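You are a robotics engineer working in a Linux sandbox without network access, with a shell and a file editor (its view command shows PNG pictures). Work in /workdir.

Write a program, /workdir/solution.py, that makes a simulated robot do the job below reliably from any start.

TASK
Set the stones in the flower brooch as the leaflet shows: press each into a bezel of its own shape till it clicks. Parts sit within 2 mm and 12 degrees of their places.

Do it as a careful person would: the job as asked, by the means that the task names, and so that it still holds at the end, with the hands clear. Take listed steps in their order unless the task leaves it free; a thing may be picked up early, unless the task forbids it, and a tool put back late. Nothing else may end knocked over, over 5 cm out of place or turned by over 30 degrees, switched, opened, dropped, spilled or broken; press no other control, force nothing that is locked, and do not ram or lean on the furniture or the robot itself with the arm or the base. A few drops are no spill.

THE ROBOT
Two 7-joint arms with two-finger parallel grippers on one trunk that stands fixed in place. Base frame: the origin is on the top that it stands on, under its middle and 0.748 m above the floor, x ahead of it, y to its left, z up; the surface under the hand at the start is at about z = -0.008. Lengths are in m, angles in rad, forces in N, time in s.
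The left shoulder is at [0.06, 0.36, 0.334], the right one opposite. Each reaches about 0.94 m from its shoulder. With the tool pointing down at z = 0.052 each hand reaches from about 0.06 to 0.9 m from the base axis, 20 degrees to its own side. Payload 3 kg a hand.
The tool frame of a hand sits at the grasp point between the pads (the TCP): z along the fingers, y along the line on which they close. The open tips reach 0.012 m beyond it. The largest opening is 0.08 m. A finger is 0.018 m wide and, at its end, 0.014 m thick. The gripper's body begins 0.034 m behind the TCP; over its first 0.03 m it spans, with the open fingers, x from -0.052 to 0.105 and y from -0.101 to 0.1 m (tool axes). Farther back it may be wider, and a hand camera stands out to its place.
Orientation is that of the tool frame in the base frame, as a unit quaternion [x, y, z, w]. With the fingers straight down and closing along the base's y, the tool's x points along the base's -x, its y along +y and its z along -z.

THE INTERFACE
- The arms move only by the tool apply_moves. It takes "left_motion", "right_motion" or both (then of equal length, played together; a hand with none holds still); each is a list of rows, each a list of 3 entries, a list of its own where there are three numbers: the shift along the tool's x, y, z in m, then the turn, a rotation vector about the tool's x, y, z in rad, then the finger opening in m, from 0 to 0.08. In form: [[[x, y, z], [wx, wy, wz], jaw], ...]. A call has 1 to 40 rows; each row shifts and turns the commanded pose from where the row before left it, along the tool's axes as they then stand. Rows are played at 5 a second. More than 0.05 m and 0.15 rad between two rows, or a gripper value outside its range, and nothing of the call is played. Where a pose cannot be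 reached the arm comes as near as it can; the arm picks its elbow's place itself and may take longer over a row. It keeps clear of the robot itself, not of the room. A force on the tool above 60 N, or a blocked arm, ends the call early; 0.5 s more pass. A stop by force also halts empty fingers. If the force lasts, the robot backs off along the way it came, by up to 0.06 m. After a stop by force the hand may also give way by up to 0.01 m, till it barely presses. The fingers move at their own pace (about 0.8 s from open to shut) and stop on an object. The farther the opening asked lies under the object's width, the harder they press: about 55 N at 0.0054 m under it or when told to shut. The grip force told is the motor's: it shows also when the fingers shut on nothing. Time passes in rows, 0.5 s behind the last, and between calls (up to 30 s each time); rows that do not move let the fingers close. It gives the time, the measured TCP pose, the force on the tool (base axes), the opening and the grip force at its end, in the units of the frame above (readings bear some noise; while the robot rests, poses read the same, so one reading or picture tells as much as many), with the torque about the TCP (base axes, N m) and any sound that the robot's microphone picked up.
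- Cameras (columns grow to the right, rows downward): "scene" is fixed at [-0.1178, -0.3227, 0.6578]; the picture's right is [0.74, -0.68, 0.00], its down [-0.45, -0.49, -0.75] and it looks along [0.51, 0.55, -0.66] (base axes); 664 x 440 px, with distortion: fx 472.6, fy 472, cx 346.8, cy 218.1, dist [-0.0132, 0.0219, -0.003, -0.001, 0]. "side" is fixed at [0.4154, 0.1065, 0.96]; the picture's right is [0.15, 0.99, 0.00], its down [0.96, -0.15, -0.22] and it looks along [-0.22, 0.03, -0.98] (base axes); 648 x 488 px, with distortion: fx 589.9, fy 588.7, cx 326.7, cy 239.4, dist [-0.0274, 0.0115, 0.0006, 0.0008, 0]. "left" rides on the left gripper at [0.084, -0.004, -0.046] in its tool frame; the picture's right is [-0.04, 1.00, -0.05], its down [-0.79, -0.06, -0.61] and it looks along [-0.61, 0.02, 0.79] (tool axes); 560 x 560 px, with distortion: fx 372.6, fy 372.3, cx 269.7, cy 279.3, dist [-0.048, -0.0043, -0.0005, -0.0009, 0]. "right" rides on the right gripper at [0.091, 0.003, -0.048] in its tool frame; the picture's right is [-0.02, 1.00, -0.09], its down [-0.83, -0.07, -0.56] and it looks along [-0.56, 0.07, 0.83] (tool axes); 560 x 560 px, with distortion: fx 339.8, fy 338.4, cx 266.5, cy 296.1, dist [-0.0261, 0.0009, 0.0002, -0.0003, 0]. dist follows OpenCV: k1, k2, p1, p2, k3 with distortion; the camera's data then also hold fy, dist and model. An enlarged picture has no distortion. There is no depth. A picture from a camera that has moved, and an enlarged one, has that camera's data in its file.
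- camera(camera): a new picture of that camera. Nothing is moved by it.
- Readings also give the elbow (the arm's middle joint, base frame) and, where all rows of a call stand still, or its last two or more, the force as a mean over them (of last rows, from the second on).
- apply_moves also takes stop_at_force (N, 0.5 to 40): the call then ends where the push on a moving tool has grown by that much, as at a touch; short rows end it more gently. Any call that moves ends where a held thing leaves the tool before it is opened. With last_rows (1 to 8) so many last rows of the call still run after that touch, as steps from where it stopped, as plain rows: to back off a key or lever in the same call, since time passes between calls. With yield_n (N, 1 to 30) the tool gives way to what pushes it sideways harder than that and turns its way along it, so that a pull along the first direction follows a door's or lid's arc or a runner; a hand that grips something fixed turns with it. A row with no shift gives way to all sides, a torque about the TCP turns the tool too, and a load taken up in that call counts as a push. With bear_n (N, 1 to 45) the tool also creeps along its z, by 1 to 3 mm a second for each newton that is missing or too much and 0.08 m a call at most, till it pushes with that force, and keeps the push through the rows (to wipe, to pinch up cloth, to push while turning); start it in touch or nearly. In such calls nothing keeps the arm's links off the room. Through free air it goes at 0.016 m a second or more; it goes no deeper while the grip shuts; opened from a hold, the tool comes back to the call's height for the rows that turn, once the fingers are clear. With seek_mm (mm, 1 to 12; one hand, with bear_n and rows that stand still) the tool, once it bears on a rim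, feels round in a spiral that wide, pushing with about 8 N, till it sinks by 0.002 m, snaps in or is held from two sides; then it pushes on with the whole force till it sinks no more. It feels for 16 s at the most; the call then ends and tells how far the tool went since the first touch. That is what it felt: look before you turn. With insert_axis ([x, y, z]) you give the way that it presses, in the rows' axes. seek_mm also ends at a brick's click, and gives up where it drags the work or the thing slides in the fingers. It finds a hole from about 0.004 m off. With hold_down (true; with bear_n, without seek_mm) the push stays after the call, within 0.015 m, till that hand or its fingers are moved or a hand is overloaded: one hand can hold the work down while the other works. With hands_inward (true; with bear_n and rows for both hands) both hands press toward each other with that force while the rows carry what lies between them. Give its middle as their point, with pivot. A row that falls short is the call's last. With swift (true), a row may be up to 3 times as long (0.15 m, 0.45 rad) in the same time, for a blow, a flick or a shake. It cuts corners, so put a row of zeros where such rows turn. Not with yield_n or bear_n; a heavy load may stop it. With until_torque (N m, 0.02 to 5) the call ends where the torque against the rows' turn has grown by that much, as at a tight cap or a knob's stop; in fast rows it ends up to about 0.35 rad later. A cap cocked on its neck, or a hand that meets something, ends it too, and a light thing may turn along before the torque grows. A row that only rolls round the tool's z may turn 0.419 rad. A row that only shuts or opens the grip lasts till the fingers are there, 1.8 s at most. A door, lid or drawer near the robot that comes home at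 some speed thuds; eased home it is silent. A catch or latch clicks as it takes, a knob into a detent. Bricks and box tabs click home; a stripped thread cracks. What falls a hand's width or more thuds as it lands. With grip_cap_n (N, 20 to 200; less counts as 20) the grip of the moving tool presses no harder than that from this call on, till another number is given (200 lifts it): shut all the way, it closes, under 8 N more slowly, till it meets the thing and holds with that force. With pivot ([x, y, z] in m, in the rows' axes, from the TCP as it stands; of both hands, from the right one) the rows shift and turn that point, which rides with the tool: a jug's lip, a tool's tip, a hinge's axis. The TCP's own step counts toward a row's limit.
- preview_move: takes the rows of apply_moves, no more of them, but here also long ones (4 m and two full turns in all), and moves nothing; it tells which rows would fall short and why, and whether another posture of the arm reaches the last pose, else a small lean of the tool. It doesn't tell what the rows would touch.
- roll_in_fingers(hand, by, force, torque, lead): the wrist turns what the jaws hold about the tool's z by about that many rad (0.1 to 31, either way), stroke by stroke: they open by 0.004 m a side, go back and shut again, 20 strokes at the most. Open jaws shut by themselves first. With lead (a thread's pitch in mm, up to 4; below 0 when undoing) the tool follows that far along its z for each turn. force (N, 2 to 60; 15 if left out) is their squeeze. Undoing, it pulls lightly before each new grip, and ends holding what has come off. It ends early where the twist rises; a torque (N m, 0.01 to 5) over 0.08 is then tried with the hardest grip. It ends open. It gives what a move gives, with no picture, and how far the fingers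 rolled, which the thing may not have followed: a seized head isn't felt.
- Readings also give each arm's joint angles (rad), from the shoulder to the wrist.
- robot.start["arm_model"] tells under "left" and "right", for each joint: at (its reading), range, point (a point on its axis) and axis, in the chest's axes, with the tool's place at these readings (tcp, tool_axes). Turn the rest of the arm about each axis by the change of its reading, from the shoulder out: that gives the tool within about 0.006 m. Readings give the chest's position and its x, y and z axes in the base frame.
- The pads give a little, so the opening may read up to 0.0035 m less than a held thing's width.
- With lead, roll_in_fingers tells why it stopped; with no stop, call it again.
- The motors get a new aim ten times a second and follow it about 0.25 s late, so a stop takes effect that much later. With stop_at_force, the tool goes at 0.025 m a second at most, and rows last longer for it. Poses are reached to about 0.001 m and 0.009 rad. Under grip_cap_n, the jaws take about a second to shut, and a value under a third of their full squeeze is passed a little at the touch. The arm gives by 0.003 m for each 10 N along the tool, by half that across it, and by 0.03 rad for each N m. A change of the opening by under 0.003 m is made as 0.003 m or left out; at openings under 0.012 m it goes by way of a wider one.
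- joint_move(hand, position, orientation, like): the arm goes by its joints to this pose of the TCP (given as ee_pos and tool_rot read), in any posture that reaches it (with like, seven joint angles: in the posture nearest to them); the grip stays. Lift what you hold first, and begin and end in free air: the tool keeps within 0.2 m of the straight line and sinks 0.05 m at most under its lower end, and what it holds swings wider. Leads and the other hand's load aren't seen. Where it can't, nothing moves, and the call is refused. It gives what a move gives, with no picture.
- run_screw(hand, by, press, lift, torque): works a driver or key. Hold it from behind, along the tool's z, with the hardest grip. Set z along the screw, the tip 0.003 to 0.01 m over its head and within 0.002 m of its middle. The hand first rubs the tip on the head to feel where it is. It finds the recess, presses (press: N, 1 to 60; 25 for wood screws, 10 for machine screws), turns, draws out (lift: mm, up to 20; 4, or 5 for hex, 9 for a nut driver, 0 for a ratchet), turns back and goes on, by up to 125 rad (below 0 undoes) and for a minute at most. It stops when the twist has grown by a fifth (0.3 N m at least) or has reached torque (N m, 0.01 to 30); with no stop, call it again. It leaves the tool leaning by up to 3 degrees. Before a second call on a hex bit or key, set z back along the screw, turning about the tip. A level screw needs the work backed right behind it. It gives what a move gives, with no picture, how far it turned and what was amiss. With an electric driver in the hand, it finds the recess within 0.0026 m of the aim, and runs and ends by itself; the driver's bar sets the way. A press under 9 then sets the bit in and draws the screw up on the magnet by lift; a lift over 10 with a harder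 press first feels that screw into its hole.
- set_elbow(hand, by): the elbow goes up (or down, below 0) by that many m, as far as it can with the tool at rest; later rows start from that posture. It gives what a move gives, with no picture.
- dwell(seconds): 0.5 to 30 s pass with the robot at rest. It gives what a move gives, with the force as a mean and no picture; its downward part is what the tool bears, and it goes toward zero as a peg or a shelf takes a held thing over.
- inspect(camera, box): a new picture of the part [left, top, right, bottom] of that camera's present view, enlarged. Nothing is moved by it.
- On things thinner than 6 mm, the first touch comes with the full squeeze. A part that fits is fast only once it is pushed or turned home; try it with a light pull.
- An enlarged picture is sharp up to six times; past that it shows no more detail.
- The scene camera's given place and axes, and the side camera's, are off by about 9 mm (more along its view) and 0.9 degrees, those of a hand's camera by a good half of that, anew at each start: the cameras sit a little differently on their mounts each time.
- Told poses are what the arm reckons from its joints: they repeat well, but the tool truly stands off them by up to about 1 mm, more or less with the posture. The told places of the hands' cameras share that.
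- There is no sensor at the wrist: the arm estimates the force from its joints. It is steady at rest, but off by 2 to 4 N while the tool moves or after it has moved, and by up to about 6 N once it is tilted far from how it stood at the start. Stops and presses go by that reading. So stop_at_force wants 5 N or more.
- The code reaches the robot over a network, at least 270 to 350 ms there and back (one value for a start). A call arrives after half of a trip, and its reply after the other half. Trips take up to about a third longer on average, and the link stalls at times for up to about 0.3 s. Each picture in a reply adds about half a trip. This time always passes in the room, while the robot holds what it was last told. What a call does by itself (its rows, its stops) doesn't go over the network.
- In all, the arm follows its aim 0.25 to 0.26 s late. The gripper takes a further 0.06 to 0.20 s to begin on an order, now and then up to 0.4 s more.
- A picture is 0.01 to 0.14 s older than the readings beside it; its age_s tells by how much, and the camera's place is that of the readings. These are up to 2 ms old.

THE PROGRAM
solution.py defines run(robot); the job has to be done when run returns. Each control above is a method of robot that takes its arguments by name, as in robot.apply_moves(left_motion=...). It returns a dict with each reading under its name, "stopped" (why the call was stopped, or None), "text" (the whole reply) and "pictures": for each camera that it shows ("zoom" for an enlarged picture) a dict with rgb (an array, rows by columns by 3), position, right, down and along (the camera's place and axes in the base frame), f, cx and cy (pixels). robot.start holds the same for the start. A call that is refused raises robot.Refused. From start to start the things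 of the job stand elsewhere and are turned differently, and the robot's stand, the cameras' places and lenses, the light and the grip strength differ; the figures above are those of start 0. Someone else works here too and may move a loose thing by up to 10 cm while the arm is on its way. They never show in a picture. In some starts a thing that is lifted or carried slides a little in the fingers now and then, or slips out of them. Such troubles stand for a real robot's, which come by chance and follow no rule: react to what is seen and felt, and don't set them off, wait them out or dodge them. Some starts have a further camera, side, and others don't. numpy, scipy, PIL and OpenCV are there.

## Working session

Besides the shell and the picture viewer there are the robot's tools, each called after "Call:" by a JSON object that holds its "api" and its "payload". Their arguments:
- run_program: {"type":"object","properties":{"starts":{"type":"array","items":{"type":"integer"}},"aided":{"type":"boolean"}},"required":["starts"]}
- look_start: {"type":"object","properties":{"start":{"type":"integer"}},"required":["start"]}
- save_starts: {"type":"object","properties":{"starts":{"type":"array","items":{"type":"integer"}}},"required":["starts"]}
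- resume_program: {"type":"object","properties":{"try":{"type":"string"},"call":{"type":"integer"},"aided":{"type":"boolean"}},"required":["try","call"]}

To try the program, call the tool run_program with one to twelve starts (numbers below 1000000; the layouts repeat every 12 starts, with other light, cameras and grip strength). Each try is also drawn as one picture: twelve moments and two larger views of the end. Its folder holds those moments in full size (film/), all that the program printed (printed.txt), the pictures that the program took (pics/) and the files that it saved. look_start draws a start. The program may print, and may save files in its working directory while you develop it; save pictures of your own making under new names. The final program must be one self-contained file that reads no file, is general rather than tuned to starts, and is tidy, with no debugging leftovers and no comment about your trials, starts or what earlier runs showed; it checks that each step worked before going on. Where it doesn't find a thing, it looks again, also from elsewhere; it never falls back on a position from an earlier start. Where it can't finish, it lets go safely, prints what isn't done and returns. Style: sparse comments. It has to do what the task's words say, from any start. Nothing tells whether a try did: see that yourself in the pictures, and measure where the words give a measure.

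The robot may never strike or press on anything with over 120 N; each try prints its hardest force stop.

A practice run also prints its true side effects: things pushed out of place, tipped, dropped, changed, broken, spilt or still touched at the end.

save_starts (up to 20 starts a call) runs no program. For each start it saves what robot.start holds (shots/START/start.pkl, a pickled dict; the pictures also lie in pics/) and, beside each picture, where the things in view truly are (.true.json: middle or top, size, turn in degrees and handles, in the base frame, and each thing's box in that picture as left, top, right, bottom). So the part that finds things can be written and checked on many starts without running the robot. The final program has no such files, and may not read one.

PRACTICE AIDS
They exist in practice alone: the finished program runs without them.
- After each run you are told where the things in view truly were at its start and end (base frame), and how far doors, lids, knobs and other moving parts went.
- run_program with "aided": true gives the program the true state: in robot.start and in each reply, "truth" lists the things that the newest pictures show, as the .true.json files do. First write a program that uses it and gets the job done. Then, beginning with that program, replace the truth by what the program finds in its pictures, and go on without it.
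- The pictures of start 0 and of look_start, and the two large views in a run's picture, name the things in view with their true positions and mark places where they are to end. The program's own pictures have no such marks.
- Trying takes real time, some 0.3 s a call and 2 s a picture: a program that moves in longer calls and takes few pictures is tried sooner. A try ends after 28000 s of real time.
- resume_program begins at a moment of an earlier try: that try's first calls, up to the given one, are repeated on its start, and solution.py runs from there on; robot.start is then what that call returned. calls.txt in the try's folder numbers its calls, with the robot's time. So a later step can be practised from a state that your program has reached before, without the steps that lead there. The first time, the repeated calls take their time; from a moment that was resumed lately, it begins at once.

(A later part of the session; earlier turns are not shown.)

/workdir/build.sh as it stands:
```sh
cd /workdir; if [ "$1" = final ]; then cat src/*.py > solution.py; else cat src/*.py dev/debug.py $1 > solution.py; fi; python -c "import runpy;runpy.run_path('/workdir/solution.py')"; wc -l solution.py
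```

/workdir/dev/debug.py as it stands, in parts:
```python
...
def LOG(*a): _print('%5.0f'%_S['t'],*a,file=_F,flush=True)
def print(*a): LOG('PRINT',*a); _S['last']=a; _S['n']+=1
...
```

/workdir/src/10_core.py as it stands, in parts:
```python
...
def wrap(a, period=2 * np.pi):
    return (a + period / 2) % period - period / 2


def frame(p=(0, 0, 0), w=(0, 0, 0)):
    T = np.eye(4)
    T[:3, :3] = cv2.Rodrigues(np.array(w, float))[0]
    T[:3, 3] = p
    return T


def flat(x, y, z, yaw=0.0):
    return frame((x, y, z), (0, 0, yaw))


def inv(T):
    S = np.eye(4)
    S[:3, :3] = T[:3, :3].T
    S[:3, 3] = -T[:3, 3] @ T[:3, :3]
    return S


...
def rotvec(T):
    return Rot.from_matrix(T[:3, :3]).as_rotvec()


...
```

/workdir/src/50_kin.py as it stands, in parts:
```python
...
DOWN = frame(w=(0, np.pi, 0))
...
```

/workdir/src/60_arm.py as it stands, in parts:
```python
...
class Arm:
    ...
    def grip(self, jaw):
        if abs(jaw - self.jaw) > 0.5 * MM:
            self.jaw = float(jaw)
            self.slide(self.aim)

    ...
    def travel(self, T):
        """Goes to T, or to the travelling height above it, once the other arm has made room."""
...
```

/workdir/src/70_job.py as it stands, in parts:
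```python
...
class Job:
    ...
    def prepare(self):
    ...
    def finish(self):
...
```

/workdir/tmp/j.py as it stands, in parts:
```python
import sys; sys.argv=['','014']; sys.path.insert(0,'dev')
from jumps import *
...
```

Call:
{"api": "run_program", "payload": {"starts": [0,1,2,4,5,8,11,18,19,21], "aided": true}}

```text
start 0: the program ran to its end; ended at 748 s after 459 calls; force stops 0; side effects: none; picture: runs/016_start0/film.png
truly, at the start (base frame, m): blue petal stone middle [0.447, 0.024, -0.003], turned -119.0 degrees; blue petal stone middle [0.103, 0.241, -0.003], turned -159.0 degrees; blue petal stone middle [0.351, -0.029, 0.009], turned -164.0 degrees; blue petal stone middle [0.418, 0.073, -0.003], turned -164.0 degrees; blue petal stone middle [0.349, 0.188, 0.009], turned 92.0 degrees; green leaf stone middle [0.356, 0.083, 0.009], turned -124.0 degrees; green leaf stone middle [0.365, 0.276, 0.009], turned -146.0 degrees; pink bud stone middle [0.218, 0.045, 0.009], turned 146.0 degrees; pink bud stone middle [0.107, -0.045, -0.003], turned -47.0 degrees; brooch pearl middle [0.215, 0.204, 0.011], turned -60.0 degrees; leaflet middle [0.579, 0.139, 0.127], turned -87.0 degrees; pink tiara crystal middle [0.389, -0.178, 0.008], turned -46.0 degrees; green tiara crystal middle [0.393, -0.226, 0.008], turned -66.0 degrees; brooch frame middle [0.278, 0.115, 0.018], turned -86.0 degrees; round tiara pearl middle [0.303, -0.189, 0.009], turned -86.0 degrees; round tiara pearl middle [0.349, -0.23, 0.009], turned -86.0 degrees
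truly, at the end (base frame, m): blue petal stone middle [0.259, 0.111, 0.026], turned 58.0 degrees; blue petal stone middle [0.248, 0.139, 0.026], turned -16.0 degrees; blue petal stone middle [0.298, 0.142, 0.026], turned -159.0 degrees; blue petal stone middle [0.272, 0.158, 0.026], turned -88.0 degrees; blue petal stone middle [0.29, 0.112, 0.026], turned 128.0 degrees; green leaf stone middle [0.258, 0.075, 0.026], turned -137.0 degrees; green leaf stone middle [0.294, 0.076, 0.026], turned -37.0 degrees; pink bud stone middle [0.291, 0.05, 0.026], turned -176.0 degrees; pink bud stone middle [0.264, 0.049, 0.026], turned -57.0 degrees; brooch pearl middle [0.273, 0.132, 0.028], turned -57.0 degrees; leaflet middle [0.648, -0.316, 0.127], turned -81.0 degrees; purple cloth middle [0.423, 0.726, 0.015], its own corners [[0.414, 0.737, -0.008], [0.392, 0.629, 0.004], [0.386, 0.68, 0.048], [0.488, 0.845, -0.008]], 26% lying open; green tiara crystal middle [0.393, -0.226, 0.008], turned -66.0 degrees; pink tiara crystal middle [0.389, -0.178, 0.008], turned -46.0 degrees; round tiara pearl middle [0.349, -0.23, 0.009], turned -86.0 degrees
('all stones are set',) prints 3 views 146 cpu 112

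start 1: the program ran to its end; ended at 875 s after 552 calls; force stops 0; side effects: none; picture: runs/016_start1/film.png
truly, at the start (base frame, m): blue petal stone middle [0.351, 0.158, 0.015], turned -39.0 degrees; blue petal stone middle [0.139, 0.19, 0.004], turned 51.0 degrees; blue petal stone middle [0.316, -0.072, 0.015], turned -95.0 degrees; blue petal stone middle [0.123, -0.084, 0.004], turned -60.0 degrees; blue petal stone middle [0.146, 0.108, 0.004], turned -90.0 degrees; green leaf stone middle [0.095, 0.069, 0.004], turned -114.0 degrees; green leaf stone middle [0.386, -0.054, 0.004], turned -92.0 degrees; pink bud stone middle [0.365, 0.014, 0.015], turned -142.0 degrees; pink bud stone middle [0.333, 0.261, 0.015], turned -16.0 degrees; brooch pearl middle [0.271, 0.339, 0.005], turned 166.0 degrees; leaflet middle [0.523, 0.131, 0.127], turned -96.0 degrees; purple cloth middle [0.51, 0.686, 0.022], its own corners [[0.502, 0.698, -0.001], [0.463, 0.595, 0.011], [0.465, 0.647, 0.055], [0.594, 0.792, -0.001]], 26% lying open; leaflet middle [0.56, -0.42, 0.127], turned -92.0 degrees; pink tiara crystal middle [0.322, -0.168, 0.015], turned -56.0 degrees; green tiara crystal middle [0.318, -0.216, 0.015], turned -76.0 degrees
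truly, at the end (base frame, m): blue petal stone middle [0.239, 0.115, 0.03], turned -24.0 degrees; blue petal stone middle [0.244, 0.088, 0.03], turned 48.0 degrees; blue petal stone middle [0.263, 0.129, 0.03], turned -96.0 degrees; blue petal stone middle [0.272, 0.085, 0.03], turned 119.0 degrees; blue petal stone middle [0.283, 0.11, 0.03], turned -167.0 degrees; green leaf stone middle [0.238, 0.055, 0.03], turned -146.0 degrees; green leaf stone middle [0.271, 0.052, 0.03], turned -46.0 degrees; pink bud stone middle [0.264, 0.029, 0.03], turned -126.0 degrees; pink bud stone middle [0.24, 0.032, 0.03], turned -36.0 degrees; brooch pearl middle [0.26, 0.105, 0.032], turned 150.0 degrees; leaflet middle [0.56, -0.42, 0.127], turned -92.0 degrees; purple cloth middle [0.51, 0.686, 0.022], its own corners [[0.502, 0.698, -0.001], [0.463, 0.595, 0.011], [0.465, 0.647, 0.055], [0.594, 0.792, -0.001]], 26% lying open; green tiara crystal middle [0.318, -0.216, 0.015], turned -76.0 degrees; pink tiara crystal middle [0.322, -0.168, 0.015], turned -56.0 degrees
('all stones are set',) prints 10 views 196 cpu 150

start 2: the program ran to its end; ended at 591 s after 375 calls; force stops 0; side effects: none; picture: runs/016_start2/film.png
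truly, at the start (base frame, m): blue petal stone middle [0.23, 0.081, 0.012], turned 5.0 degrees; blue petal stone middle [0.365, 0.25, 0.012], turned -140.0 degrees; blue petal stone middle [0.396, 0.046, 0.012], turned 40.0 degrees; blue petal stone middle [0.173, 0.034, 0.0], turned 23.0 degrees; blue petal stone middle [0.403, 0.24, 0.012], turned 159.0 degrees; green leaf stone middle [0.078, 0.103, 0.0], turned -107.0 degrees; green leaf stone middle [0.37, 0.164, 0.012], turned -169.0 degrees; pink bud stone middle [0.065, 0.209, 0.0], turned 35.0 degrees; pink bud stone middle [0.163, 0.188, 0.0], turned -154.0 degrees; brooch pearl middle [0.33, 0.387, 0.001], turned 2.0 degrees; leaflet middle [0.632, 0.162, 0.125], turned -85.0 degrees; leaflet middle [0.656, -0.285, 0.125], turned -78.0 degrees; pink tiara crystal middle [0.393, -0.138, 0.011], turned -38.0 degrees; green tiara crystal middle [0.403, -0.184, 0.011], turned -58.0 degrees; round tiara pearl middle [0.361, -0.194, 0.012], turned -78.0 degrees; round tiara pearl middle [0.31, -0.16, 0.012], turned -78.0 degrees
truly, at the end (base frame, m): blue petal stone middle [0.262, 0.134, 0.028], turned -14.0 degrees; blue petal stone middle [0.309, 0.137, 0.028], turned -158.0 degrees; blue petal stone middle [0.273, 0.107, 0.028], turned 58.0 degrees; blue petal stone middle [0.284, 0.152, 0.028], turned -86.0 degrees; blue petal stone middle [0.302, 0.109, 0.028], turned 130.0 degrees; green leaf stone middle [0.307, 0.075, 0.028], turned 144.0 degrees; green leaf stone middle [0.273, 0.073, 0.028], turned -136.0 degrees; pink bud stone middle [0.304, 0.05, 0.028], turned 125.0 degrees; pink bud stone middle [0.279, 0.048, 0.028], turned -86.0 degrees; brooch pearl middle [0.286, 0.128, 0.029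], turned 11.0 degrees; leaflet middle [0.656, -0.285, 0.125], turned -78.0 degrees; purple cloth middle [0.433, 0.727, 0.018], its own corners [[0.423, 0.737, -0.005], [0.403, 0.629, 0.007], [0.395, 0.681, 0.051], [0.497, 0.846, -0.005]], 26% lying open; green tiara crystal middle [0.403, -0.184, 0.011], turned -58.0 degrees; round tiara pearl middle [0.361, -0.194, 0.012], turned -78.0 degrees; pink tiara crystal middle [0.393, -0.138, 0.011], turned -38.0 degrees; blue project board middle [0.367, -0.312, 0.004], turned -78.0 degrees
('all stones are set',) prints 2 views 102 cpu 78

start 4: the program ran to its end; ended at 619 s after 381 calls; force stops 0; side effects: none; picture: runs/016_start4/film.png
truly, at the start (base frame, m): blue petal stone middle [0.186, 0.172, -0.003], turned -63.0 degrees; blue petal stone middle [0.431, 0.159, 0.01], turned 98.0 degrees; blue petal stone middle [0.491, -0.101, -0.003], turned -33.0 degrees; blue petal stone middle [0.164, 0.009, -0.003], turned 55.0 degrees; blue petal stone middle [0.411, -0.039, 0.01], turned 114.0 degrees; green leaf stone middle [0.475, 0.161, -0.003], turned -113.0 degrees; green leaf stone middle [0.189, 0.093, -0.003], turned -68.0 degrees; pink bud stone middle [0.452, 0.023, -0.003], turned -115.0 degrees; pink bud stone middle [0.425, 0.117, 0.01], turned 26.0 degrees; brooch pearl middle [0.421, 0.248, 0.011], turned -137.0 degrees; leaflet middle [0.606, 0.185, 0.121], turned -96.0 degrees; leaflet middle [0.599, -0.361, 0.121], turned -95.0 degrees; pink tiara crystal middle [0.369, -0.158, 0.008], turned -62.0 degrees; green tiara crystal middle [0.359, -0.207, 0.008], turned -82.0 degrees; round tiara pearl middle [0.314, -0.198, 0.01], turned -102.0 degrees; round tiara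 pearl middle [0.28, -0.144, 0.01], turned -102.0 degrees
truly, at the end (base frame, m): blue petal stone middle [0.32, 0.172, 0.026], turned -98.0 degrees; blue petal stone middle [0.329, 0.123, 0.026], turned 118.0 degrees; blue petal stone middle [0.293, 0.158, 0.026], turned -27.0 degrees; blue petal stone middle [0.298, 0.127, 0.026], turned 46.0 degrees; blue petal stone middle [0.342, 0.151, 0.026], turned -170.0 degrees; green leaf stone middle [0.29, 0.092, 0.026], turned -148.0 degrees; green leaf stone middle [0.326, 0.087, 0.026], turned -48.0 degrees; pink bud stone middle [0.291, 0.065, 0.026], turned -7.0 degrees; pink bud stone middle [0.318, 0.062, 0.026], turned 23.0 degrees; brooch pearl middle [0.316, 0.146, 0.028], turned -143.0 degrees; leaflet middle [0.599, -0.361, 0.121], turned -95.0 degrees; green tiara crystal middle [0.359, -0.207, 0.008], turned -82.0 degrees; pink tiara crystal middle [0.369, -0.158, 0.008], turned -62.0 degrees
('all stones are set',) prints 1 views 99 cpu 75

start 5: the program ran to its end; ended at 899 s after 569 calls; force stops 0; side effects: none; picture: runs/016_start5/film.png
truly, at the start (base frame, m): blue petal stone middle [0.49, 0.156, 0.005], turned -98.0 degrees; blue petal stone middle [0.279, 0.549, 0.005], turned -173.0 degrees; blue petal stone middle [0.446, 0.057, 0.005], turned -116.0 degrees; blue petal stone middle [0.23, 0.426, 0.005], turned 123.0 degrees; blue petal stone middle [0.319, 0.087, 0.005], turned 140.0 degrees; green leaf stone middle [0.165, 0.237, 0.005], turned 45.0 degrees; green leaf stone middle [0.483, 0.429, 0.017], turned -163.0 degrees; pink bud stone middle [0.22, 0.283, 0.005], turned 169.0 degrees; pink bud stone middle [0.256, 0.385, 0.005], turned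 168.0 degrees; brooch pearl middle [0.385, 0.378, 0.018], turned -59.0 degrees; leaflet middle [0.596, -0.207, 0.135], turned -103.0 degrees; pink tiara crystal middle [0.376, 0.025, 0.017], turned -63.0 degrees; green tiara crystal middle [0.365, -0.024, 0.017], turned -83.0 degrees; round tiara pearl middle [0.32, -0.014, 0.018], turned -103.0 degrees; brooch frame middle [0.347, 0.292, 0.025], turned -103.0 degrees; leaflet middle [0.675, 0.282, 0.135], turned -107.0 degrees
truly, at the end (base frame, m): blue petal stone middle [0.357, 0.337, 0.032], turned -104.0 degrees; blue petal stone middle [0.376, 0.316, 0.032], turned -176.0 degrees; blue petal stone middle [0.331, 0.327, 0.032], turned -32.0 degrees; blue petal stone middle [0.333, 0.298, 0.032], turned 40.0 degrees; blue petal stone middle [0.361, 0.291, 0.032], turned 112.0 degrees; green leaf stone middle [0.323, 0.266, 0.032], turned -154.0 degrees; green leaf stone middle [0.356, 0.258, 0.032], turned -53.0 degrees; pink bud stone middle [0.321, 0.242, 0.032], turned 166.0 degrees; pink bud stone middle [0.346, 0.236, 0.032], turned -163.0 degrees; brooch pearl middle [0.352, 0.314, 0.033], turned -98.0 degrees; leaflet middle [0.596, -0.207, 0.135], turned -103.0 degrees
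('all stones are set',) prints 16 views 124 cpu 124

start 8: the program ran to its end; ended at 508 s after 343 calls; force stops 0; side effects: none; picture: runs/016_start8/film.png
truly, at the start (base frame, m): blue petal stone middle [0.354, 0.114, 0.017], turned -46.0 degrees; blue petal stone middle [0.293, 0.285, 0.017], turned -175.0 degrees; blue petal stone middle [0.32, 0.214, 0.017], turned 53.0 degrees; blue petal stone middle [0.187, -0.059, 0.017], turned 148.0 degrees; blue petal stone middle [0.087, 0.197, 0.005], turned 107.0 degrees; green leaf stone middle [0.168, 0.124, 0.017], turned -42.0 degrees; green leaf stone middle [0.225, -0.037, 0.017], turned 110.0 degrees; pink bud stone middle [0.098, 0.063, 0.005], turned -43.0 degrees; pink bud stone middle [0.265, -0.089, 0.005], turned 166.0 degrees; brooch pearl middle [0.305, 0.04, 0.018], turned -55.0 degrees; leaflet middle [0.55, 0.17, 0.128], turned -88.0 degrees; purple cloth middle [0.462, 0.72, 0.023], its own corners [[0.453, 0.731, 0.0], [0.419, 0.627, 0.012], [0.418, 0.679, 0.056], [0.541, 0.83, 0.0]], 26% lying open; pink tiara crystal middle [0.309, -0.143, 0.016], turned -53.0 degrees; black project board middle [0.259, 0.12, 0.013], turned -93.0 degrees; brooch frame middle [0.24, 0.119, 0.025], turned -93.0 degrees; green tiara crystal middle [0.307, -0.191, 0.016], turned -73.0 degrees
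truly, at the end (base frame, m): blue petal stone middle [0.241, 0.168, 0.032], turned -92.0 degrees; blue petal stone middle [0.264, 0.15, 0.032], turned -164.0 degrees; blue petal stone middle [0.225, 0.124, 0.032], turned 51.0 degrees; blue petal stone middle [0.254, 0.123, 0.032], turned 123.0 degrees; blue petal stone middle [0.217, 0.152, 0.032], turned -20.0 degrees; green leaf stone middle [0.221, 0.091, 0.032], turned 38.0 degrees; green leaf stone middle [0.255, 0.089, 0.032], turned 137.0 degrees; pink bud stone middle [0.25, 0.065, 0.032], turned -93.0 degrees; pink bud stone middle [0.225, 0.066, 0.032], turned -153.0 degrees; brooch pearl middle [0.24, 0.144, 0.034], turned -58.0 degrees; leaflet middle [0.565, -0.355, 0.128], turned -94.0 degrees; purple cloth middle [0.462, 0.72, 0.023], its own corners [[0.453, 0.731, 0.0], [0.419, 0.627, 0.012], [0.418, 0.679, 0.056], [0.541, 0.83, 0.0]], 26% lying open
('all stones are set',) prints 2 views 94 cpu 66

start 11: the program ran to its end; ended at 812 s after 368 calls; force stops 0; side effects: none; picture: runs/016_start11/film.png
truly, at the start (base frame, m): blue petal stone middle [0.303, -0.044, 0.015], turned -75.0 degrees; blue petal stone middle [0.07, 0.053, 0.002], turned -15.0 degrees; blue petal stone middle [0.367, -0.06, 0.015], turned 85.0 degrees; blue petal stone middle [0.284, 0.241, 0.015], turned 29.0 degrees; blue petal stone middle [0.111, 0.194, 0.002], turned -90.0 degrees; green leaf stone middle [0.229, -0.11, 0.015], turned 178.0 degrees; green leaf stone middle [0.338, 0.11, 0.015], turned 50.0 degrees; pink bud stone middle [0.345, 0.083, 0.015], turned 87.0 degrees; pink bud stone middle [0.218, 0.222, 0.015], turned -105.0 degrees; brooch pearl middle [0.305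, 0.319, 0.004], turned -160.0 degrees; pink tiara crystal middle [0.405, -0.166, 0.012], turned -32.0 degrees; green tiara crystal middle [0.42, -0.211, 0.012], turned -52.0 degrees; leaflet middle [0.682, -0.258, 0.129], turned -77.0 degrees; leaflet middle [0.525, 0.229, 0.129], turned -87.0 degrees; round tiara pearl middle [0.378, -0.226, 0.013], turned -72.0 degrees; round tiara pearl middle [0.323, -0.196, 0.013], turned -72.0 degrees
truly, at the end (base frame, m): blue petal stone middle [0.231, 0.128, 0.032], turned -77.0 degrees; blue petal stone middle [0.07, 0.053, 0.002], turned -15.0 degrees; blue petal stone middle [0.258, 0.084, 0.032], turned 139.0 degrees; blue petal stone middle [0.21, 0.104, 0.032], turned -5.0 degrees; blue petal stone middle [0.111, 0.194, 0.002], turned -90.0 degrees; green leaf stone middle [0.229, -0.112, 0.015], turned 178.0 degrees; green leaf stone middle [0.338, 0.109, 0.015], turned 50.0 degrees; pink bud stone middle [0.345, 0.082, 0.015], turned 87.0 degrees; pink bud stone middle [0.218, 0.222, 0.015], turned -105.0 degrees; brooch pearl middle [0.237, 0.102, 0.034], turned -63.0 degrees; leaflet middle [0.682, -0.258, 0.129], turned -77.0 degrees; purple cloth middle [0.292, 0.721, 0.019], its own corners [[0.28, 0.73, -0.003], [0.276, 0.62, 0.008], [0.261, 0.67, 0.052], [0.337, 0.849, -0.003]], 26% lying open; green tiara crystal middle [0.42, -0.211, 0.012], turned -52.0 degrees; round tiara pearl middle [0.378, -0.226, 0.013], turned -72.0 degrees; pink tiara crystal middle [0.405, -0.166, 0.012], turned -32.0 degrees; green tiara crystal middle [0.332, -0.24, 0.012], turned -32.0 degrees
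('not set: petal, petal, leaf, leaf, bud, bud',) prints 31 views 133 cpu 293

start 18: the program ran to its end; ended at 876 s after 428 calls; force stops 0; side effects: none; picture: runs/016_start18/film.png
truly, at the start (base frame, m): blue petal stone middle [0.491, 0.199, -0.002], turned -37.0 degrees; blue petal stone middle [0.196, 0.34, -0.002], turned 137.0 degrees; blue petal stone middle [0.25, 0.181, 0.009], turned -164.0 degrees; blue petal stone middle [0.429, 0.366, 0.009], turned -143.0 degrees; blue petal stone middle [0.479, 0.125, -0.002], turned -8.0 degrees; green leaf stone middle [0.493, 0.244, -0.002], turned -9.0 degrees; green leaf stone middle [0.362, 0.164, 0.009], turned 44.0 degrees; pink bud stone middle [0.178, 0.2, -0.002], turned 160.0 degrees; pink bud stone middle [0.088, 0.153, -0.002], turned 80.0 degrees; brooch pearl middle [0.488, 0.295, -0.001], turned -37.0 degrees; leaflet middle [0.653, 0.286, 0.128], turned -96.0 degrees; leaflet middle [0.636, -0.202, 0.128], turned -90.0 degrees; pink tiara crystal middle [0.335, -0.008, 0.009], turned -43.0 degrees; green tiara crystal middle [0.341, -0.057, 0.009], turned -63.0 degrees; brooch frame middle [0.319, 0.265, 0.018], turned -92.0 degrees; black project board middle [0.338, 0.265, 0.005], turned -92.0 degrees
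truly, at the end (base frame, m): blue petal stone middle [0.296, 0.298, 0.025], turned -20.0 degrees; blue petal stone middle [0.186, 0.337, -0.002], turned -166.0 degrees; blue petal stone middle [0.32, 0.314, 0.025], turned -92.0 degrees; blue petal stone middle [0.343, 0.296, 0.025], turned -165.0 degrees; blue petal stone middle [0.304, 0.269, 0.025], turned 52.0 degrees; green leaf stone middle [0.493, 0.244, -0.002], turned -9.0 degrees; green leaf stone middle [0.362, 0.164, 0.009], turned 44.0 degrees; pink bud stone middle [0.178, 0.2, -0.002], turned 160.0 degrees; pink bud stone middle [0.088, 0.153, -0.002], turned 80.0 degrees; brooch pearl middle [0.319, 0.289, 0.027], turned -12.0 degrees; leaflet middle [0.636, -0.202, 0.128], turned -90.0 degrees; large blue tiara crystal middle [0.376, -0.295, 0.01], turned -23.0 degrees
('not set: petal, leaf, leaf, bud, bud',) prints 36 views 140 cpu 268

start 19: the program ran to its end; ended at 621 s after 383 calls; force stops 0; side effects: none; picture: runs/016_start19/film.png
truly, at the start (base frame, m): blue petal stone middle [0.096, 0.111, 0.002], turned -175.0 degrees; blue petal stone middle [0.017, 0.148, 0.002], turned 80.0 degrees; blue petal stone middle [0.354, 0.056, 0.014], turned -157.0 degrees; blue petal stone middle [0.291, 0.275, 0.002], turned -6.0 degrees; blue petal stone middle [0.11, 0.157, 0.002], turned -89.0 degrees; green leaf stone middle [0.387, 0.016, 0.014], turned 9.0 degrees; green leaf stone middle [0.368, 0.14, 0.014], turned 85.0 degrees; pink bud stone middle [0.462, 0.231, 0.002], turned -4.0 degrees; pink bud stone middle [0.357, -0.068, 0.014], turned -82.0 degrees; brooch pearl middle [0.151, 0.125, 0.003], turned 140.0 degrees; leaflet middle [0.611,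 0.101, 0.129], turned -86.0 degrees; leaflet middle [0.631, -0.336, 0.129], turned -89.0 degrees; pink tiara crystal middle [0.446, -0.233, 0.014], turned -70.0 degrees; green tiara crystal middle [0.429, -0.28, 0.014], turned -90.0 degrees; round tiara pearl middle [0.36, -0.206, 0.015], turned -110.0 degrees; round tiara pearl middle [0.386, -0.264, 0.015], turned -110.0 degrees
truly, at the end (base frame, m): blue petal stone middle [0.289, 0.067, 0.029], turned 126.0 degrees; blue petal stone middle [0.261, 0.067, 0.029], turned 54.0 degrees; blue petal stone middle [0.298, 0.094, 0.029], turned -162.0 degrees; blue petal stone middle [0.252, 0.094, 0.029], turned -18.0 degrees; blue petal stone middle [0.275, 0.111, 0.029], turned -90.0 degrees; green leaf stone middle [0.258, 0.035, 0.029], turned 39.0 degrees; green leaf stone middle [0.292, 0.035, 0.029], turned 139.0 degrees; pink bud stone middle [0.263, 0.011, 0.029], turned -90.0 degrees; pink bud stone middle [0.287, 0.011, 0.029], turned -59.0 degrees; brooch pearl middle [0.275, 0.087, 0.03], turned 108.0 degrees; leaflet middle [0.631, -0.336, 0.129], turned -89.0 degrees; pink tiara crystal middle [0.446, -0.233, 0.014], turned -70.0 degrees; purple cloth middle [0.453, 0.703, 0.02], its own corners [[0.444, 0.714, -0.002], [0.417, 0.608, 0.009], [0.413, 0.66, 0.053], [0.525, 0.818, -0.002]], 26% lying open; green tiara crystal middle [0.429, -0.28, 0.014], turned -90.0 degrees; round tiara pearl middle [0.386, -0.264, 0.015], turned -110.0 degrees; round tiara pearl middle [0.36, -0.206, 0.015], turned -110.0 degrees
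('all stones are set',) prints 2 views 98 cpu 72

start 21: the program ran to its end; ended at 945 s after 561 calls; force stops 0; side effects: none; picture: runs/016_start21/film.png
truly, at the start (base frame, m): blue petal stone middle [0.379, 0.054, 0.014], turned 122.0 degrees; blue petal stone middle [0.49, 0.163, 0.001], turned 46.0 degrees; blue petal stone middle [0.466, 0.067, 0.001], turned 26.0 degrees; blue petal stone middle [0.424, 0.008, 0.014], turned 76.0 degrees; blue petal stone middle [0.328, 0.209, 0.014], turned 9.0 degrees; green leaf stone middle [0.484, 0.12, 0.001], turned 136.0 degrees; green leaf stone middle [0.193, 0.255, 0.001], turned 17.0 degrees; pink bud stone middle [0.393, 0.0, 0.014], turned 41.0 degrees; pink bud stone middle [0.397, 0.148, 0.014], turned 22.0 degrees; brooch pearl middle [0.458, 0.259, 0.016], turned 168.0 degrees; leaflet middle [0.622, 0.094, 0.131], turned -99.0 degrees; brooch frame middle [0.319, 0.105, 0.023], turned -98.0 degrees; pink tiara crystal middle [0.368, -0.157, 0.012], turned -58.0 degrees; black project board middle [0.34, 0.104, 0.01], turned -98.0 degrees; green tiara crystal middle [0.362, -0.204, 0.012], turned -78.0 degrees; round tiara pearl middle [0.283, -0.15, 0.013], turned -98.0 degrees
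truly, at the end (base frame, m): blue petal stone middle [0.348, 0.134, 0.031], turned -170.0 degrees; blue petal stone middle [0.298, 0.141, 0.031], turned -26.0 degrees; blue petal stone middle [0.325, 0.155, 0.031], turned -98.0 degrees; blue petal stone middle [0.334, 0.106, 0.031], turned 118.0 degrees; blue petal stone middle [0.303, 0.11, 0.031], turned 46.0 degrees; green leaf stone middle [0.295, 0.074, 0.031], turned 32.0 degrees; green leaf stone middle [0.332, 0.069, 0.031], turned -47.0 degrees; pink bud stone middle [0.324, 0.044, 0.031], turned -7.0 degrees; pink bud stone middle [0.296, 0.047, 0.031], turned -9.0 degrees; brooch pearl middle [0.322, 0.129, 0.032], turned 160.0 degrees; leaflet middle [0.575, -0.367, 0.131], turned -91.0 degrees; green tiara crystal middle [0.362, -0.204, 0.012], turned -78.0 degrees; pink tiara crystal middle [0.368, -0.157, 0.012], turned -58.0 degrees; round tiara pearl middle [0.319, -0.199, 0.013], turned -98.0 degrees
('all stones are set',) prints 5 views 196 cpu 147
```

```bash
cd /workdir; cat > dev/sm <<'E'
#!/bin/sh
for d in /workdir/runs/$1_*; do echo "== ${d##*start} refused $(grep -c REFUSED $d/log.txt) relays $(grep -c SETDOWN $d/log.txt) pushfail $(grep -c 'PUSH False' $d/log.txt) surveys $(grep -c SURVEY $d/log.txt) stops $(grep -c '  !' $d/log.txt):" $(grep -h PRINT $d/log.txt | cut -c13-60 | sort | uniq -c | sed 's/$/;/'); done
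E
chmod +x dev/sm; dev/sm 016; grep -h PUSH runs/016_start{4,19}/log.txt | tr -s ' ' | sed 's/\[ /[/g; s/ \]/]/g' | cut -c1-330 | head -6
```

```text
== 0 refused 1 relays 4 pushfail 0 surveys 2 stops 0: 1 all stones are set; 1 petal: no stone lies where one was expected; 1 petal: the stone is no longer under the hand;
== 1 refused 3 relays 4 pushfail 0 surveys 2 stops 0: 1 all stones are set; 7 pearl: no stone lies where one was expected; 1 pearl: the stone is no longer under the hand; 1 petal: a move was refused: it found no way there;
== 11 refused 0 relays 1 pushfail 0 surveys 1 stops 0: 1 not set: petal, petal, leaf, leaf, bud, bud; 30 petal: the stone can't be taken where it lies;
== 18 refused 11 relays 1 pushfail 0 surveys 1 stops 0: 1 not set: petal, leaf, leaf, bud, bud; 2 petal: a pose is out of reach; 1 petal: the fingers did not close on the stone; 32 petal: the stone can't be taken where it lies;
== 19 refused 0 relays 3 pushfail 0 surveys 1 stops 0: 1 all stones are set; 1 bud: no bezel is in reach;
== 2 refused 0 relays 2 pushfail 0 surveys 1 stops 0: 1 all stones are set; 1 pearl: no bezel is in reach;
== 21 refused 1 relays 7 pushfail 0 surveys 2 stops 0: 1 all stones are set; 4 pearl: no stone lies where one was expected;
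== 4 refused 0 relays 3 pushfail 0 surveys 1 stops 0: 1 all stones are set;
== 5 refused 67 relays 20 pushfail 0 surveys 1 stops 0: 1 all stones are set; 1 pearl: a pose is out of reach; 14 petal: a pose is out of reach;
== 8 refused 0 relays 2 pushfail 0 surveys 1 stops 1: 1 all stones are set; 1 petal: the stone has shifted in the fingers;
 114 PUSH True [0 0 2][-0.6 0.1 4.9] [0 0 2][-0.7 0.1 5.] [0 1 3][-0.1 0.3 1.8]! [3 6 13][-0.4 -1.3 0.6] snap [0 4 2][0.1 -1.2 0.7]
 157 PUSH True [0 0 2][0.2 0.6 4.8] [0 0 2][0.2 0.6 4.9] [0 2 2][-0.2 0.5 1.4]! [2 6 12][-0.7 -1.2 -0.] snap [0 5 3][-0.6 -1.2 0.1]
 233 PUSH True [1 1 2][-0.2 0.1 4.7] [0 0 1][-0.1 0.4 2.]! [-1 3 12][-0.9 -1.4 0.7] snap [1 4 0][-1. -1.4 0.8]
 275 PUSH True [-1 1 2][-0.7 0.2 4.] [-1 0 1][0.3 -0.5 5.] [-1 1 2][0.5 -0.2 1.7]! [2 6 13][-0.3 -1.2 1.5] [6 9 18][-0.1 -1.1 0.5] snap [2 4 0][-0.2 -1.1 0.6]
 357 PUSH True [1 2 1][0.8 0.1 5.4] [0 1 0][-0.6 0.2 5.6] [0 1 1][-0.5 0.1 1.7]! [4 5 13][-1. -1.5 1.2] [6 9 19][-0.9 -1.4 -0.2] snap [4 4 1][-0.8 -1.3 -0.1]
 400 PUSH True [1 0 0][0.2 0. 5.5] [0 1 0][0.1 -0.2 4.4] [0 0 0][0. 0.2 1.6]! [2 2 12][-0.9 -1.3 1.5] [3 6 19][-0.9 -0.9 0.4] snap [0 0 1][-1. -0.7 0.4]
```

```bash
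cd /workdir && dev/lg 016_start18 | grep -A9 -B9 'did not close'; echo; dev/lg 016_start11 | tail -9 | head -7; echo;  dev/lg 016_start5 | grep -m1 -B8 -A8 'petal: a pose'; echo; dev/lg 016_start8 | grep -B6 -A3 shifted; sed -i "s/sys.argv=\['','014'\]/sys.argv=['','016']/" tmp/j.py; python dev/jumps.py 016
```

```text
 274 GRASP ('right', '[253.6 182. 20.8] yaw16 lean-0 roll0', 'w14.0', True, 'c0.0') cpu0.6
 283 fit pick v64 petal [249.9 181.2 9.5] yaw-164 tilt0 q0.91 d(tool) [0.5 0.2 0. ] | TRUE [250. 181. 9.] -164.0 0
 289 PICKED w 0.0126 short [0. 0. 0.3]
 293 fit line_up v66 petal [320.3 313.4 37.8] yaw-92 tilt0 q0.85 d(tool) [1.5 0. 0.2] | TRUE [320. 313. 38.] -92.0 1
 304 PUSH True [-3 -1 0][-0.5 0.1 4.7] [-2 -3 0][ 0.2 -0.9 4.5] [-1 -1 -1][ 0.8 -0.1 2. ]! [ 2 5 10][ 0.2 -1.1 0.4] snap [0 0 0][ 0. -0.9 0.4]
 317 rec v[67, 68] petal [196.7 338.8 -2.6] yaw137 tilt1 q0.85 / petal t180 0.84 leaf t1 0.39 | TRUE [196. 340. -2.] 137.0 0
 317 EXAMINED petal [196.7 338.8 -2.6] yaw137 tilt1 q0.85
 317 GRASP ('right', '[201.1 340.4 8.1] yaw-165 lean26 roll0', 'w20.1', False, 'c5.0') cpu3.9
 329 fit pick v69 petal [197.7 339.2 -2.9] yaw138 tilt0 q0.76 d(tool) [ 1.1 -0.1 -0.2] | TRUE [196. 340. -2.] 137.0 0
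 335 PRINT petal: the fingers did not close on the stone
 349 rec v[70, 71] petal [187.1 337.1 -2.8] yaw-166 tilt0 q0.84 / petal t180 0.79 bud t0 0.37 | TRUE [186. 337. -2.] -166.0 0
 349 EXAMINED petal [187.1 337.1 -2.8] yaw-166 tilt0 q0.84
 349 GRASP None cpu4.3
 349 PRINT petal: the stone can't be taken where it lies
 365 rec v[72, 73] petal [187.3 336.9 -2.7] yaw-167 tilt0 q0.77 / petal t180 0.62 bud t1 0.38 | TRUE [186. 337. -2.] -166.0 0
 365 EXAMINED petal [187.3 336.9 -2.7] yaw-167 tilt0 q0.77
 365 GRASP None cpu4.8
 365 PRINT petal: the stone can't be taken where it lies
 381 rec v[74, 75] petal [187.1 337. -2.6] yaw-166 tilt0 q0.78 / petal t180 0.72 pearl t0 0.31 | TRUE [186. 337. -2.] -166.0 0

 780 rec v[129, 130] petal [69. 53.7 1.9] yaw-15 tilt1 q0.85 / petal t180 0.74 leaf t1 0.37 | TRUE [70. 53. 2.] -15.0 0
 780 EXAMINED petal [69. 53.7 1.9] yaw-15 tilt1 q0.85
 780 GRASP None cpu4.6
 780 PRINT petal: the stone can't be taken where it lies
 797 rec v[131, 132] petal [68.9 53.3 1.5] yaw-15 tilt0 q0.89 / petal t180 0.89 pearl t1 0.34 | TRUE [70. 53. 2.] -15.0 0
 797 EXAMINED petal [68.9 53.3 1.5] yaw-15 tilt0 q0.89
 797 GRASP None cpu4.6

 414 REFUSED left [284. 550. 71.]
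 414 REFUSED left [284. 550. 71.]
 428 fit pick v84 petal [280.3 549.4 5.2] yaw-173 tilt0 q0.89 d(tool) [-0.1 -0.3 -0.4] | TRUE [279. 549. 5.] -173.0 0
 435 PICKED w 0.0121 short [ 0.1 0. -0.5]
 435 REFUSED left [320. 475. 85.]
 437 REFUSED left [381. 318. 71.]
 437 REFUSED left [381. 318. 71.]
 437 REFUSED left [381. 318. 71.]
 437 PRINT petal: a pose is out of reach
 437 SETDOWN [385.3 141. 27.3] yaw-160 lean0 roll0 petal [382.3 139.9 16.4] yaw-160 tilt0 q0.00
 437 REFUSED left [385. 141. 71.]
 437 REFUSED left [385. 141. 71.]
 437 REFUSED left [385. 141. 71.]
 437 REFUSED left [385. 141. 71.]
 437 PRINT petal: a pose is out of reach
 437 SETDOWN [384.7 142. 27.3] yaw-140 lean0 roll0 petal [382.3 139.9 16.4] yaw-140 tilt0 q0.00
 437 REFUSED left [385. 142. 71.]

 186 rec v[51, 52] petal [187.7 -59.8 16.8] yaw149 tilt0 q0.89 / petal t180 0.81 bud t0 0.35 | TRUE [187. -59. 17.] 148.0 0
 186 EXAMINED petal [187.7 -59.8 16.8] yaw149 tilt0 q0.89
 186 GRASP ('right', '[190.5 -61.5 28.2] yaw149 lean-0 roll-0', 'w13.9', True, 'c0.0') cpu0.6
 196 fit pick v53 petal [188.5 -60.1 17. ] yaw148 tilt0 q0.90 d(tool) [ 0.9 -0.1 -0.2] | TRUE [187. -59. 17.] 148.0 0
 202 PICKED w 0.0122 short [-0.5 0. 0.5]
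 205 fit line_up v55 petal [253.6 122.6 45.2] yaw124 tilt1 q0.31 d(tool) [-1. 0.3 -0.1] | TRUE [252. 127. 45.] 124.0 3
 205 PRINT petal: the stone has shifted in the fingers
 205 SETDOWN [301.9 -29.5 28.8] yaw80 lean0 roll0 petal [302.5 -25.7 17. ] yaw80 tilt0 q0.00
 223 rec v[56, 57] petal [302.9 -20.9 16.9] yaw80 tilt0 q0.98 / petal t180 0.90 pearl t0 0.44 | TRUE [304. -20. 17.] 80.0 0
 223 EXAMINED petal [302.9 -20.9 16.9] yaw80 tilt0 q0.98
1532 83 {'it found no way there; nothing moved'}
d ok [ -1.97  10.01  12.11  13.49  16.66  19.73 136.96] no [ -1.14  15.92 276.28 280.22 286.3  429.66 572.89]
dt ok [ -6.3    5.45  10.28  11.84  14.28  16.44 122.58] no [ 14.31 126.81 181.54 217.38 217.38 217.38 240.09]
do ok [ 24.5   57.62  78.49 108.51 132.01 158.03 276.98] no [ 52.76  73.97 115.56 115.56 115.56 338.9  387.4 ]
016_start0 left d 83 83 109 [0, 6, 17] dt 240 [39, 6, 31] do 280 [370. 730. 430.] 0.92
016_start18 left d 431 430 430 [39, 17, 22] dt 182 [39, 23, 31] do 63 [348. 298.  64.] 0.74
016_start18 right d 34 -1 -1 [39, 23, 2] dt 121 [39, 20, 31] do 356 [205. 279. 144.] 0.27
016_start18 right d 23 12 16 [25, 15, 3] dt 153 [27, 22, 31] do 359 [224. 269. 125.] 0.41
016_start5 left d 462 443 443 [39, 17, 22] dt 178 [39, 23, 31] do 62 [353. 316.  71.] 0.38
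016_start5 left d 573 573 574 [0, 6, 5] dt 216 [39, 22, 31] do 75 [284. 550.  71.] 0.61
016_start5 left d 493 418 418 [39, 9, 14] dt 217 [0, 22, 31] do 111 [381. 318.  71.] 1.82
016_start5 left d 493 280 280 [39, 17, 22] dt 217 [0, 22, 31] do 116 [385. 141.  71.] 1.86
016_start5 left d 493 281 281 [39, 17, 22] dt 217 [0, 22, 31] do 116 [385. 142.  71.] 1.90
016_start5 left d 493 279 279 [39, 17, 22] dt 217 [0, 22, 31] do 116 [385. 140.  71.] 1.90
016_start5 left d 493 279 279 [39, 17, 22] dt 217 [0, 22, 31] do 116 [385. 141.  71.] 1.57
016_start5 left d 493 285 285 [39, 17, 22] dt 217 [0, 22, 31] do 116 [385. 142.  71.] 1.80
016_start5 left d 493 282 282 [39, 17, 22] dt 217 [0, 22, 31] do 116 [384. 143.  71.] 1.93
016_start5 left d 493 278 278 [39, 17, 22] dt 217 [0, 22, 31] do 116 [384. 142.  71.] 1.86
016_start5 left d 493 278 278 [39, 17, 22] dt 217 [0, 22, 31] do 116 [385. 139.  71.] 1.87
016_start5 left d 493 283 283 [39, 17, 22] dt 217 [0, 22, 31] do 116 [386. 141.  71.] 1.81
016_start5 left d 493 276 276 [39, 17, 22] dt 217 [0, 22, 31] do 116 [386. 140.  71.] 1.93
016_start5 left d 493 276 276 [39, 17, 22] dt 217 [0, 22, 31] do 116 [384. 142.  71.] 1.64
016_start5 left d 493 288 288 [39, 17, 22] dt 217 [0, 22, 31] do 116 [384. 143.  71.] 1.96
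016_start5 left d 493 282 282 [39, 17, 22] dt 217 [0, 22, 31] do 116 [383. 143.  71.] 1.90
016_start5 left d 493 360 360 [39, 17, 22] dt 217 [0, 22, 31] do 115 [365. 230.  76.] 1.29
```

```bash
cd /workdir && cat > tmp/exp.py <<'E'

def _run(robot):
    job=Job(robot); job.prepare(); room=job.room; D=[]
    for arm,c,az,dyaw in [(job.right,(.06,.36),-70,0),(job.right,(.06,.36),-40,0),(job.right,(.06,.36),-5,0),(job.right,(.06,.36),-40,90),(job.right,(.06,.36),-40,180),(job.right,(0,0),37,0),(job.right,(0,0),0,0),(job.right,(0,0),37,90),(job.left,(0,0),37,0),(job.left,(0,0),70,0),(job.left,(.06,.36),0,0),(job.left,(.06,.36),35,0)]:
        u=np.array([np.cos(np.radians(az)),np.sin(np.radians(az)),0]); r0=.3 if (arm is job.left and c[1]) else .23
        T=flat(*(np.r_[c,.07]+r0*u),np.radians(az+180+dyaw))@DOWN
        try:
            arm.travel(T); arm.grip(0.02)
        except Setback as e: print(e); continue
        rows=[[[0,0,.02],[0,0,0],.02]]*3+[[(-.005*u@T[:3,:3]).tolist(),[0,0,0],.02]]*34
        o=robot.preview_move(**{arm.side+'_motion':rows})
        LOG('PV',arm.side,c,az,dyaw,r0,arm.q,o['text'][:900])
    job.finish()
E
sh build.sh tmp/exp.py
```

```text
1617 solution.py
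```

Call:
{"api": "run_program", "payload": {"starts": [2], "aided": true}}

```text
start 2: the program ran to its end; ended at 117 s after 68 calls; force stops 0; side effects: none; picture: runs/017_start2/film.png
truly, at the start (base frame, m): blue petal stone middle [0.23, 0.081, 0.012], turned 5.0 degrees; blue petal stone middle [0.365, 0.25, 0.012], turned -140.0 degrees; blue petal stone middle [0.396, 0.046, 0.012], turned 40.0 degrees; blue petal stone middle [0.173, 0.034, 0.0], turned 23.0 degrees; blue petal stone middle [0.403, 0.24, 0.012], turned 159.0 degrees; green leaf stone middle [0.078, 0.103, 0.0], turned -107.0 degrees; green leaf stone middle [0.37, 0.164, 0.012], turned -169.0 degrees; pink bud stone middle [0.065, 0.209, 0.0], turned 35.0 degrees; pink bud stone middle [0.163, 0.188, 0.0], turned -154.0 degrees; brooch pearl middle [0.33, 0.387, 0.001], turned 2.0 degrees; leaflet middle [0.632, 0.162, 0.125], turned -85.0 degrees; leaflet middle [0.656, -0.285, 0.125], turned -78.0 degrees; pink tiara crystal middle [0.393, -0.138, 0.011], turned -38.0 degrees; green tiara crystal middle [0.403, -0.184, 0.011], turned -58.0 degrees; round tiara pearl middle [0.361, -0.194, 0.012], turned -78.0 degrees; round tiara pearl middle [0.31, -0.16, 0.012], turned -78.0 degrees
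truly, at the end (base frame, m): blue petal stone middle [0.23, 0.081, 0.012], turned 5.0 degrees; blue petal stone middle [0.365, 0.25, 0.012], turned -140.0 degrees; blue petal stone middle [0.396, 0.046, 0.012], turned 40.0 degrees; blue petal stone middle [0.173, 0.034, 0.0], turned 23.0 degrees; blue petal stone middle [0.403, 0.24, 0.012], turned 159.0 degrees; green leaf stone middle [0.078, 0.103, 0.0], turned -107.0 degrees; green leaf stone middle [0.37, 0.164, 0.012], turned -169.0 degrees; pink bud stone middle [0.065, 0.209, 0.0], turned 35.0 degrees; pink bud stone middle [0.163, 0.188, 0.0], turned -154.0 degrees; brooch pearl middle [0.33, 0.387, 0.001], turned 2.0 degrees; leaflet middle [0.656, -0.285, 0.125], turned -78.0 degrees; purple cloth middle [0.433, 0.727, 0.018], its own corners [[0.423, 0.737, -0.005], [0.403, 0.629, 0.007], [0.395, 0.681, 0.051], [0.497, 0.846, -0.005]], 26% lying open; green tiara crystal middle [0.403, -0.184, 0.011], turned -58.0 degrees; round tiara pearl middle [0.361, -0.194, 0.012], turned -78.0 degrees; pink tiara crystal middle [0.393, -0.138, 0.011], turned -38.0 degrees; blue project board middle [0.367, -0.312, 0.004], turned -78.0 degrees
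('not set: pearl, petal, petal, petal, petal, petal, leaf, leaf, bud, bud',) prints 4 views 13 cpu 4
```

```bash
cd /workdir && grep -A1 'PV\|PRINT' runs/017_start2/log.txt | cut -c1-520 | head -30
```

```text
   50 PV right (0.06, 0.36) -70 0 0.23 [ 1.2   0.39  0.19  2.35 -0.18  0.41 -0.37] right hand would fall short: row 19, 20, 21, 22, 23, 24, 25, 26, 27, 28, 29, 30, 31, 32, 33, 34, 35, 36, 37 (row 19: the arm would meet the robot's body; short by 0.005 m and 0.0 rad; no clear posture reaches the last pose from here)
   52 PV right (0.06, 0.36) -40 0 0.23 [ 1.11  0.57  0.15  2.02 -0.15  0.58 -1.07] right hand would fall short: row 19, 20, 21, 22, 23, 24, 25, 26, 27, 28, 29, 30, 31, 32, 33, 34, 35, 36, 37 (row 19: the arm would meet the robot's body; short by 0.005 m and 0.0 rad; no clear posture reaches the last pose from here)
   52   route right 3 0.0
   56 PV right (0.06, 0.36) -5 0 0.23 [ 0.76  1.09  0.72  1.31 -0.75  1.02 -1.45] right hand would fall short: row 19, 20, 21, 22, 23, 24, 25, 26, 27, 28, 29, 30, 31, 32, 33, 34, 35, 36, 37 (row 19: the arm would meet the robot's body; short by 0.004 m and 0.0 rad; no clear posture reaches the last pose from here)
   60 PV right (0.06, 0.36) -40 90 0.23 [ 1.05  0.57  0.21  2.02 -0.21  0.57 -2.61] right hand would fall short: row 9, 10, 11, 12, 13, 14, 15, 16, 17, 18, 19, 20, 21, 22, 23, 24, 25, 26, 27, 28, 29, 30, 31, 32, 33, 34, 35, 36, 37 (row 9: the arm would meet the robot's body; short by 0.005 m and 0.0 rad; no clear posture reaches the last pose from here)
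   68 PV right (0.06, 0.36) -40 180 0.23 [ 1.61  0.59 -0.33  2.02  0.33  0.59  1.75] right hand would fall short: row 7, 8, 9, 10, 11, 12, 13, 14, 15, 16, 17, 18, 19, 20, 21, 22, 23, 24, 25, 26, 27, 28, 29, 30, 31, 32, 33, 34, 35, 36, 37 (row 7: the arm would meet the robot's body; short by 0.004 m and 0.0 rad; no clear posture reaches the last pose from here)
   76 PV right (0, 0) 37 0 0.23 [ 1.43  0.39 -0.09  2.34  0.09  0.41 -2.52] right hand would fall short: row 33, 34, 35, 36, 37 (row 33: the arm would meet the robot's body; short by 0.005 m and 0.0 rad; no clear posture reaches the last pose from here; it does with the tool turned by [-0.314, 0.419, 0.0] rad about the base axes)
   78 PV right (0, 0) 0 0 0.23 [ 1.19  0.18 -0.05  2.72  0.04  0.24 -2.04] right hand would fall short: row 33, 34, 35, 36, 37 (row 33: the arm would meet the robot's body; short by 0.005 m and 0.0 rad; no clear posture reaches the last pose from here; it does with the tool turned by [0.0, 0.524, 0.0] rad about the base axes)
   85 PV right (0, 0) 37 90 0.23 [ 2.09  0.52 -0.69  2.3   0.69  0.53  1.77] right hand would fall short: row 19, 20, 21, 22, 23, 24, 25, 26, 27, 28, 29, 30, 31, 32, 33, 34, 35, 36, 37 (row 19: the arm would meet the robot's body; short by 0.004 m and 0.0 rad; no clear posture reaches the last pose from here)
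   90   route left 3 0.7
  101 PV left (0, 0) 37 0 0.23 [ 1.8   0.31 -0.95  2.72 -2.3  -0.35  0.71] left hand would fall short: row 33, 34, 35, 36, 37 (row 33: the arm would meet the robot's body; short by 0.005 m and 0.0 rad; no clear posture reaches the last pose from here; it does with the tool turned by [-0.314, 0.419, 0.0] rad about the base axes)
  101 PRINT a pose is out of reach
  105   REFUSED left [ 0.13 -0.39  0.13  2.22  0.05  1.31 -0.05] [ 0.72  0.17 -0.32  2.71 -2.69 -0.29  0.36] [-1.61  0.28  1.31  2.92 -1.09  0.3  -2.39] [360. 360.  70.] it found no way there; nothing
--
  105 PRINT a pose is out of reach
  110   REFUSED left [ 0.13 -0.39  0.13  2.22  0.05  1.31 -0.05] [-1.22  0.06  0.69  2.91 -2.36 -0.12 -0.8 ] [-2.22  0.28  1.31  2.92 -1.09  0.3  -2.39] [306. 532.  70.] it found no way there; nothing
--
  110 PRINT a pose is out of reach
  117 PRINT not set: pearl, petal, petal, petal, petal, petal, leaf, leaf, bud, bud
```

```bash
cd /workdir && cat > tmp/exp.py <<'E'

def _run(robot):
    import re
    job=Job(robot); job.prepare(); room=job.room; D=[]; rng=np.random.default_rng(1)
    for arm,c,az,n in [(job.right,(.06,.36),-55,150),(job.right,(.06,.36),-15,60),(job.right,(0,0),10,110),(job.right,(0,0),45,60)]:
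        u=np.array([np.cos(np.radians(az)),np.sin(np.radians(az)),0]); r0=.24 if c[1] else .2
        arm.travel(flat(*(np.r_[c,.1]+.26*u),np.radians(az+180))@DOWN); arm.grip(0.02)
        for k in range(n):
            dyaw=rng.uniform(-180,180); lean=rng.uniform(-53,33); z=rng.choice([.01,.01,.04,.07,.15]); a=np.radians(az+rng.uniform(-20,20)); u=np.array([np.cos(a),np.sin(a),0])
            if np.cos(np.radians(dyaw))*lean<0 and k%3: dyaw=wrap(dyaw+180,360)
            T=flat(*(np.r_[c,z]+r0*u),a+np.radians(180+dyaw))@DOWN@frame(w=(0,-np.radians(lean),0))
            X=inv(arm.aim)@T
            rows=[[X[:3,3].tolist(),rotvec(X).tolist(),.02]]+[[(-.005*u@T[:3,:3]).tolist(),[0,0,0],.02]]*39
            try: o=robot.preview_move(**{arm.side+'_motion':rows})
            except robot.Refused as e: print(e); continue
            D.append(dict(c=c,u=u,T=T,dyaw=dyaw,lean=lean,text=o['text'],qo=arm.other.q,q=arm.q))
    _pk.dump(D,open('pv.pkl','wb')); job.finish()
E
sh build.sh tmp/exp.py
```

```text
1621 solution.py
```

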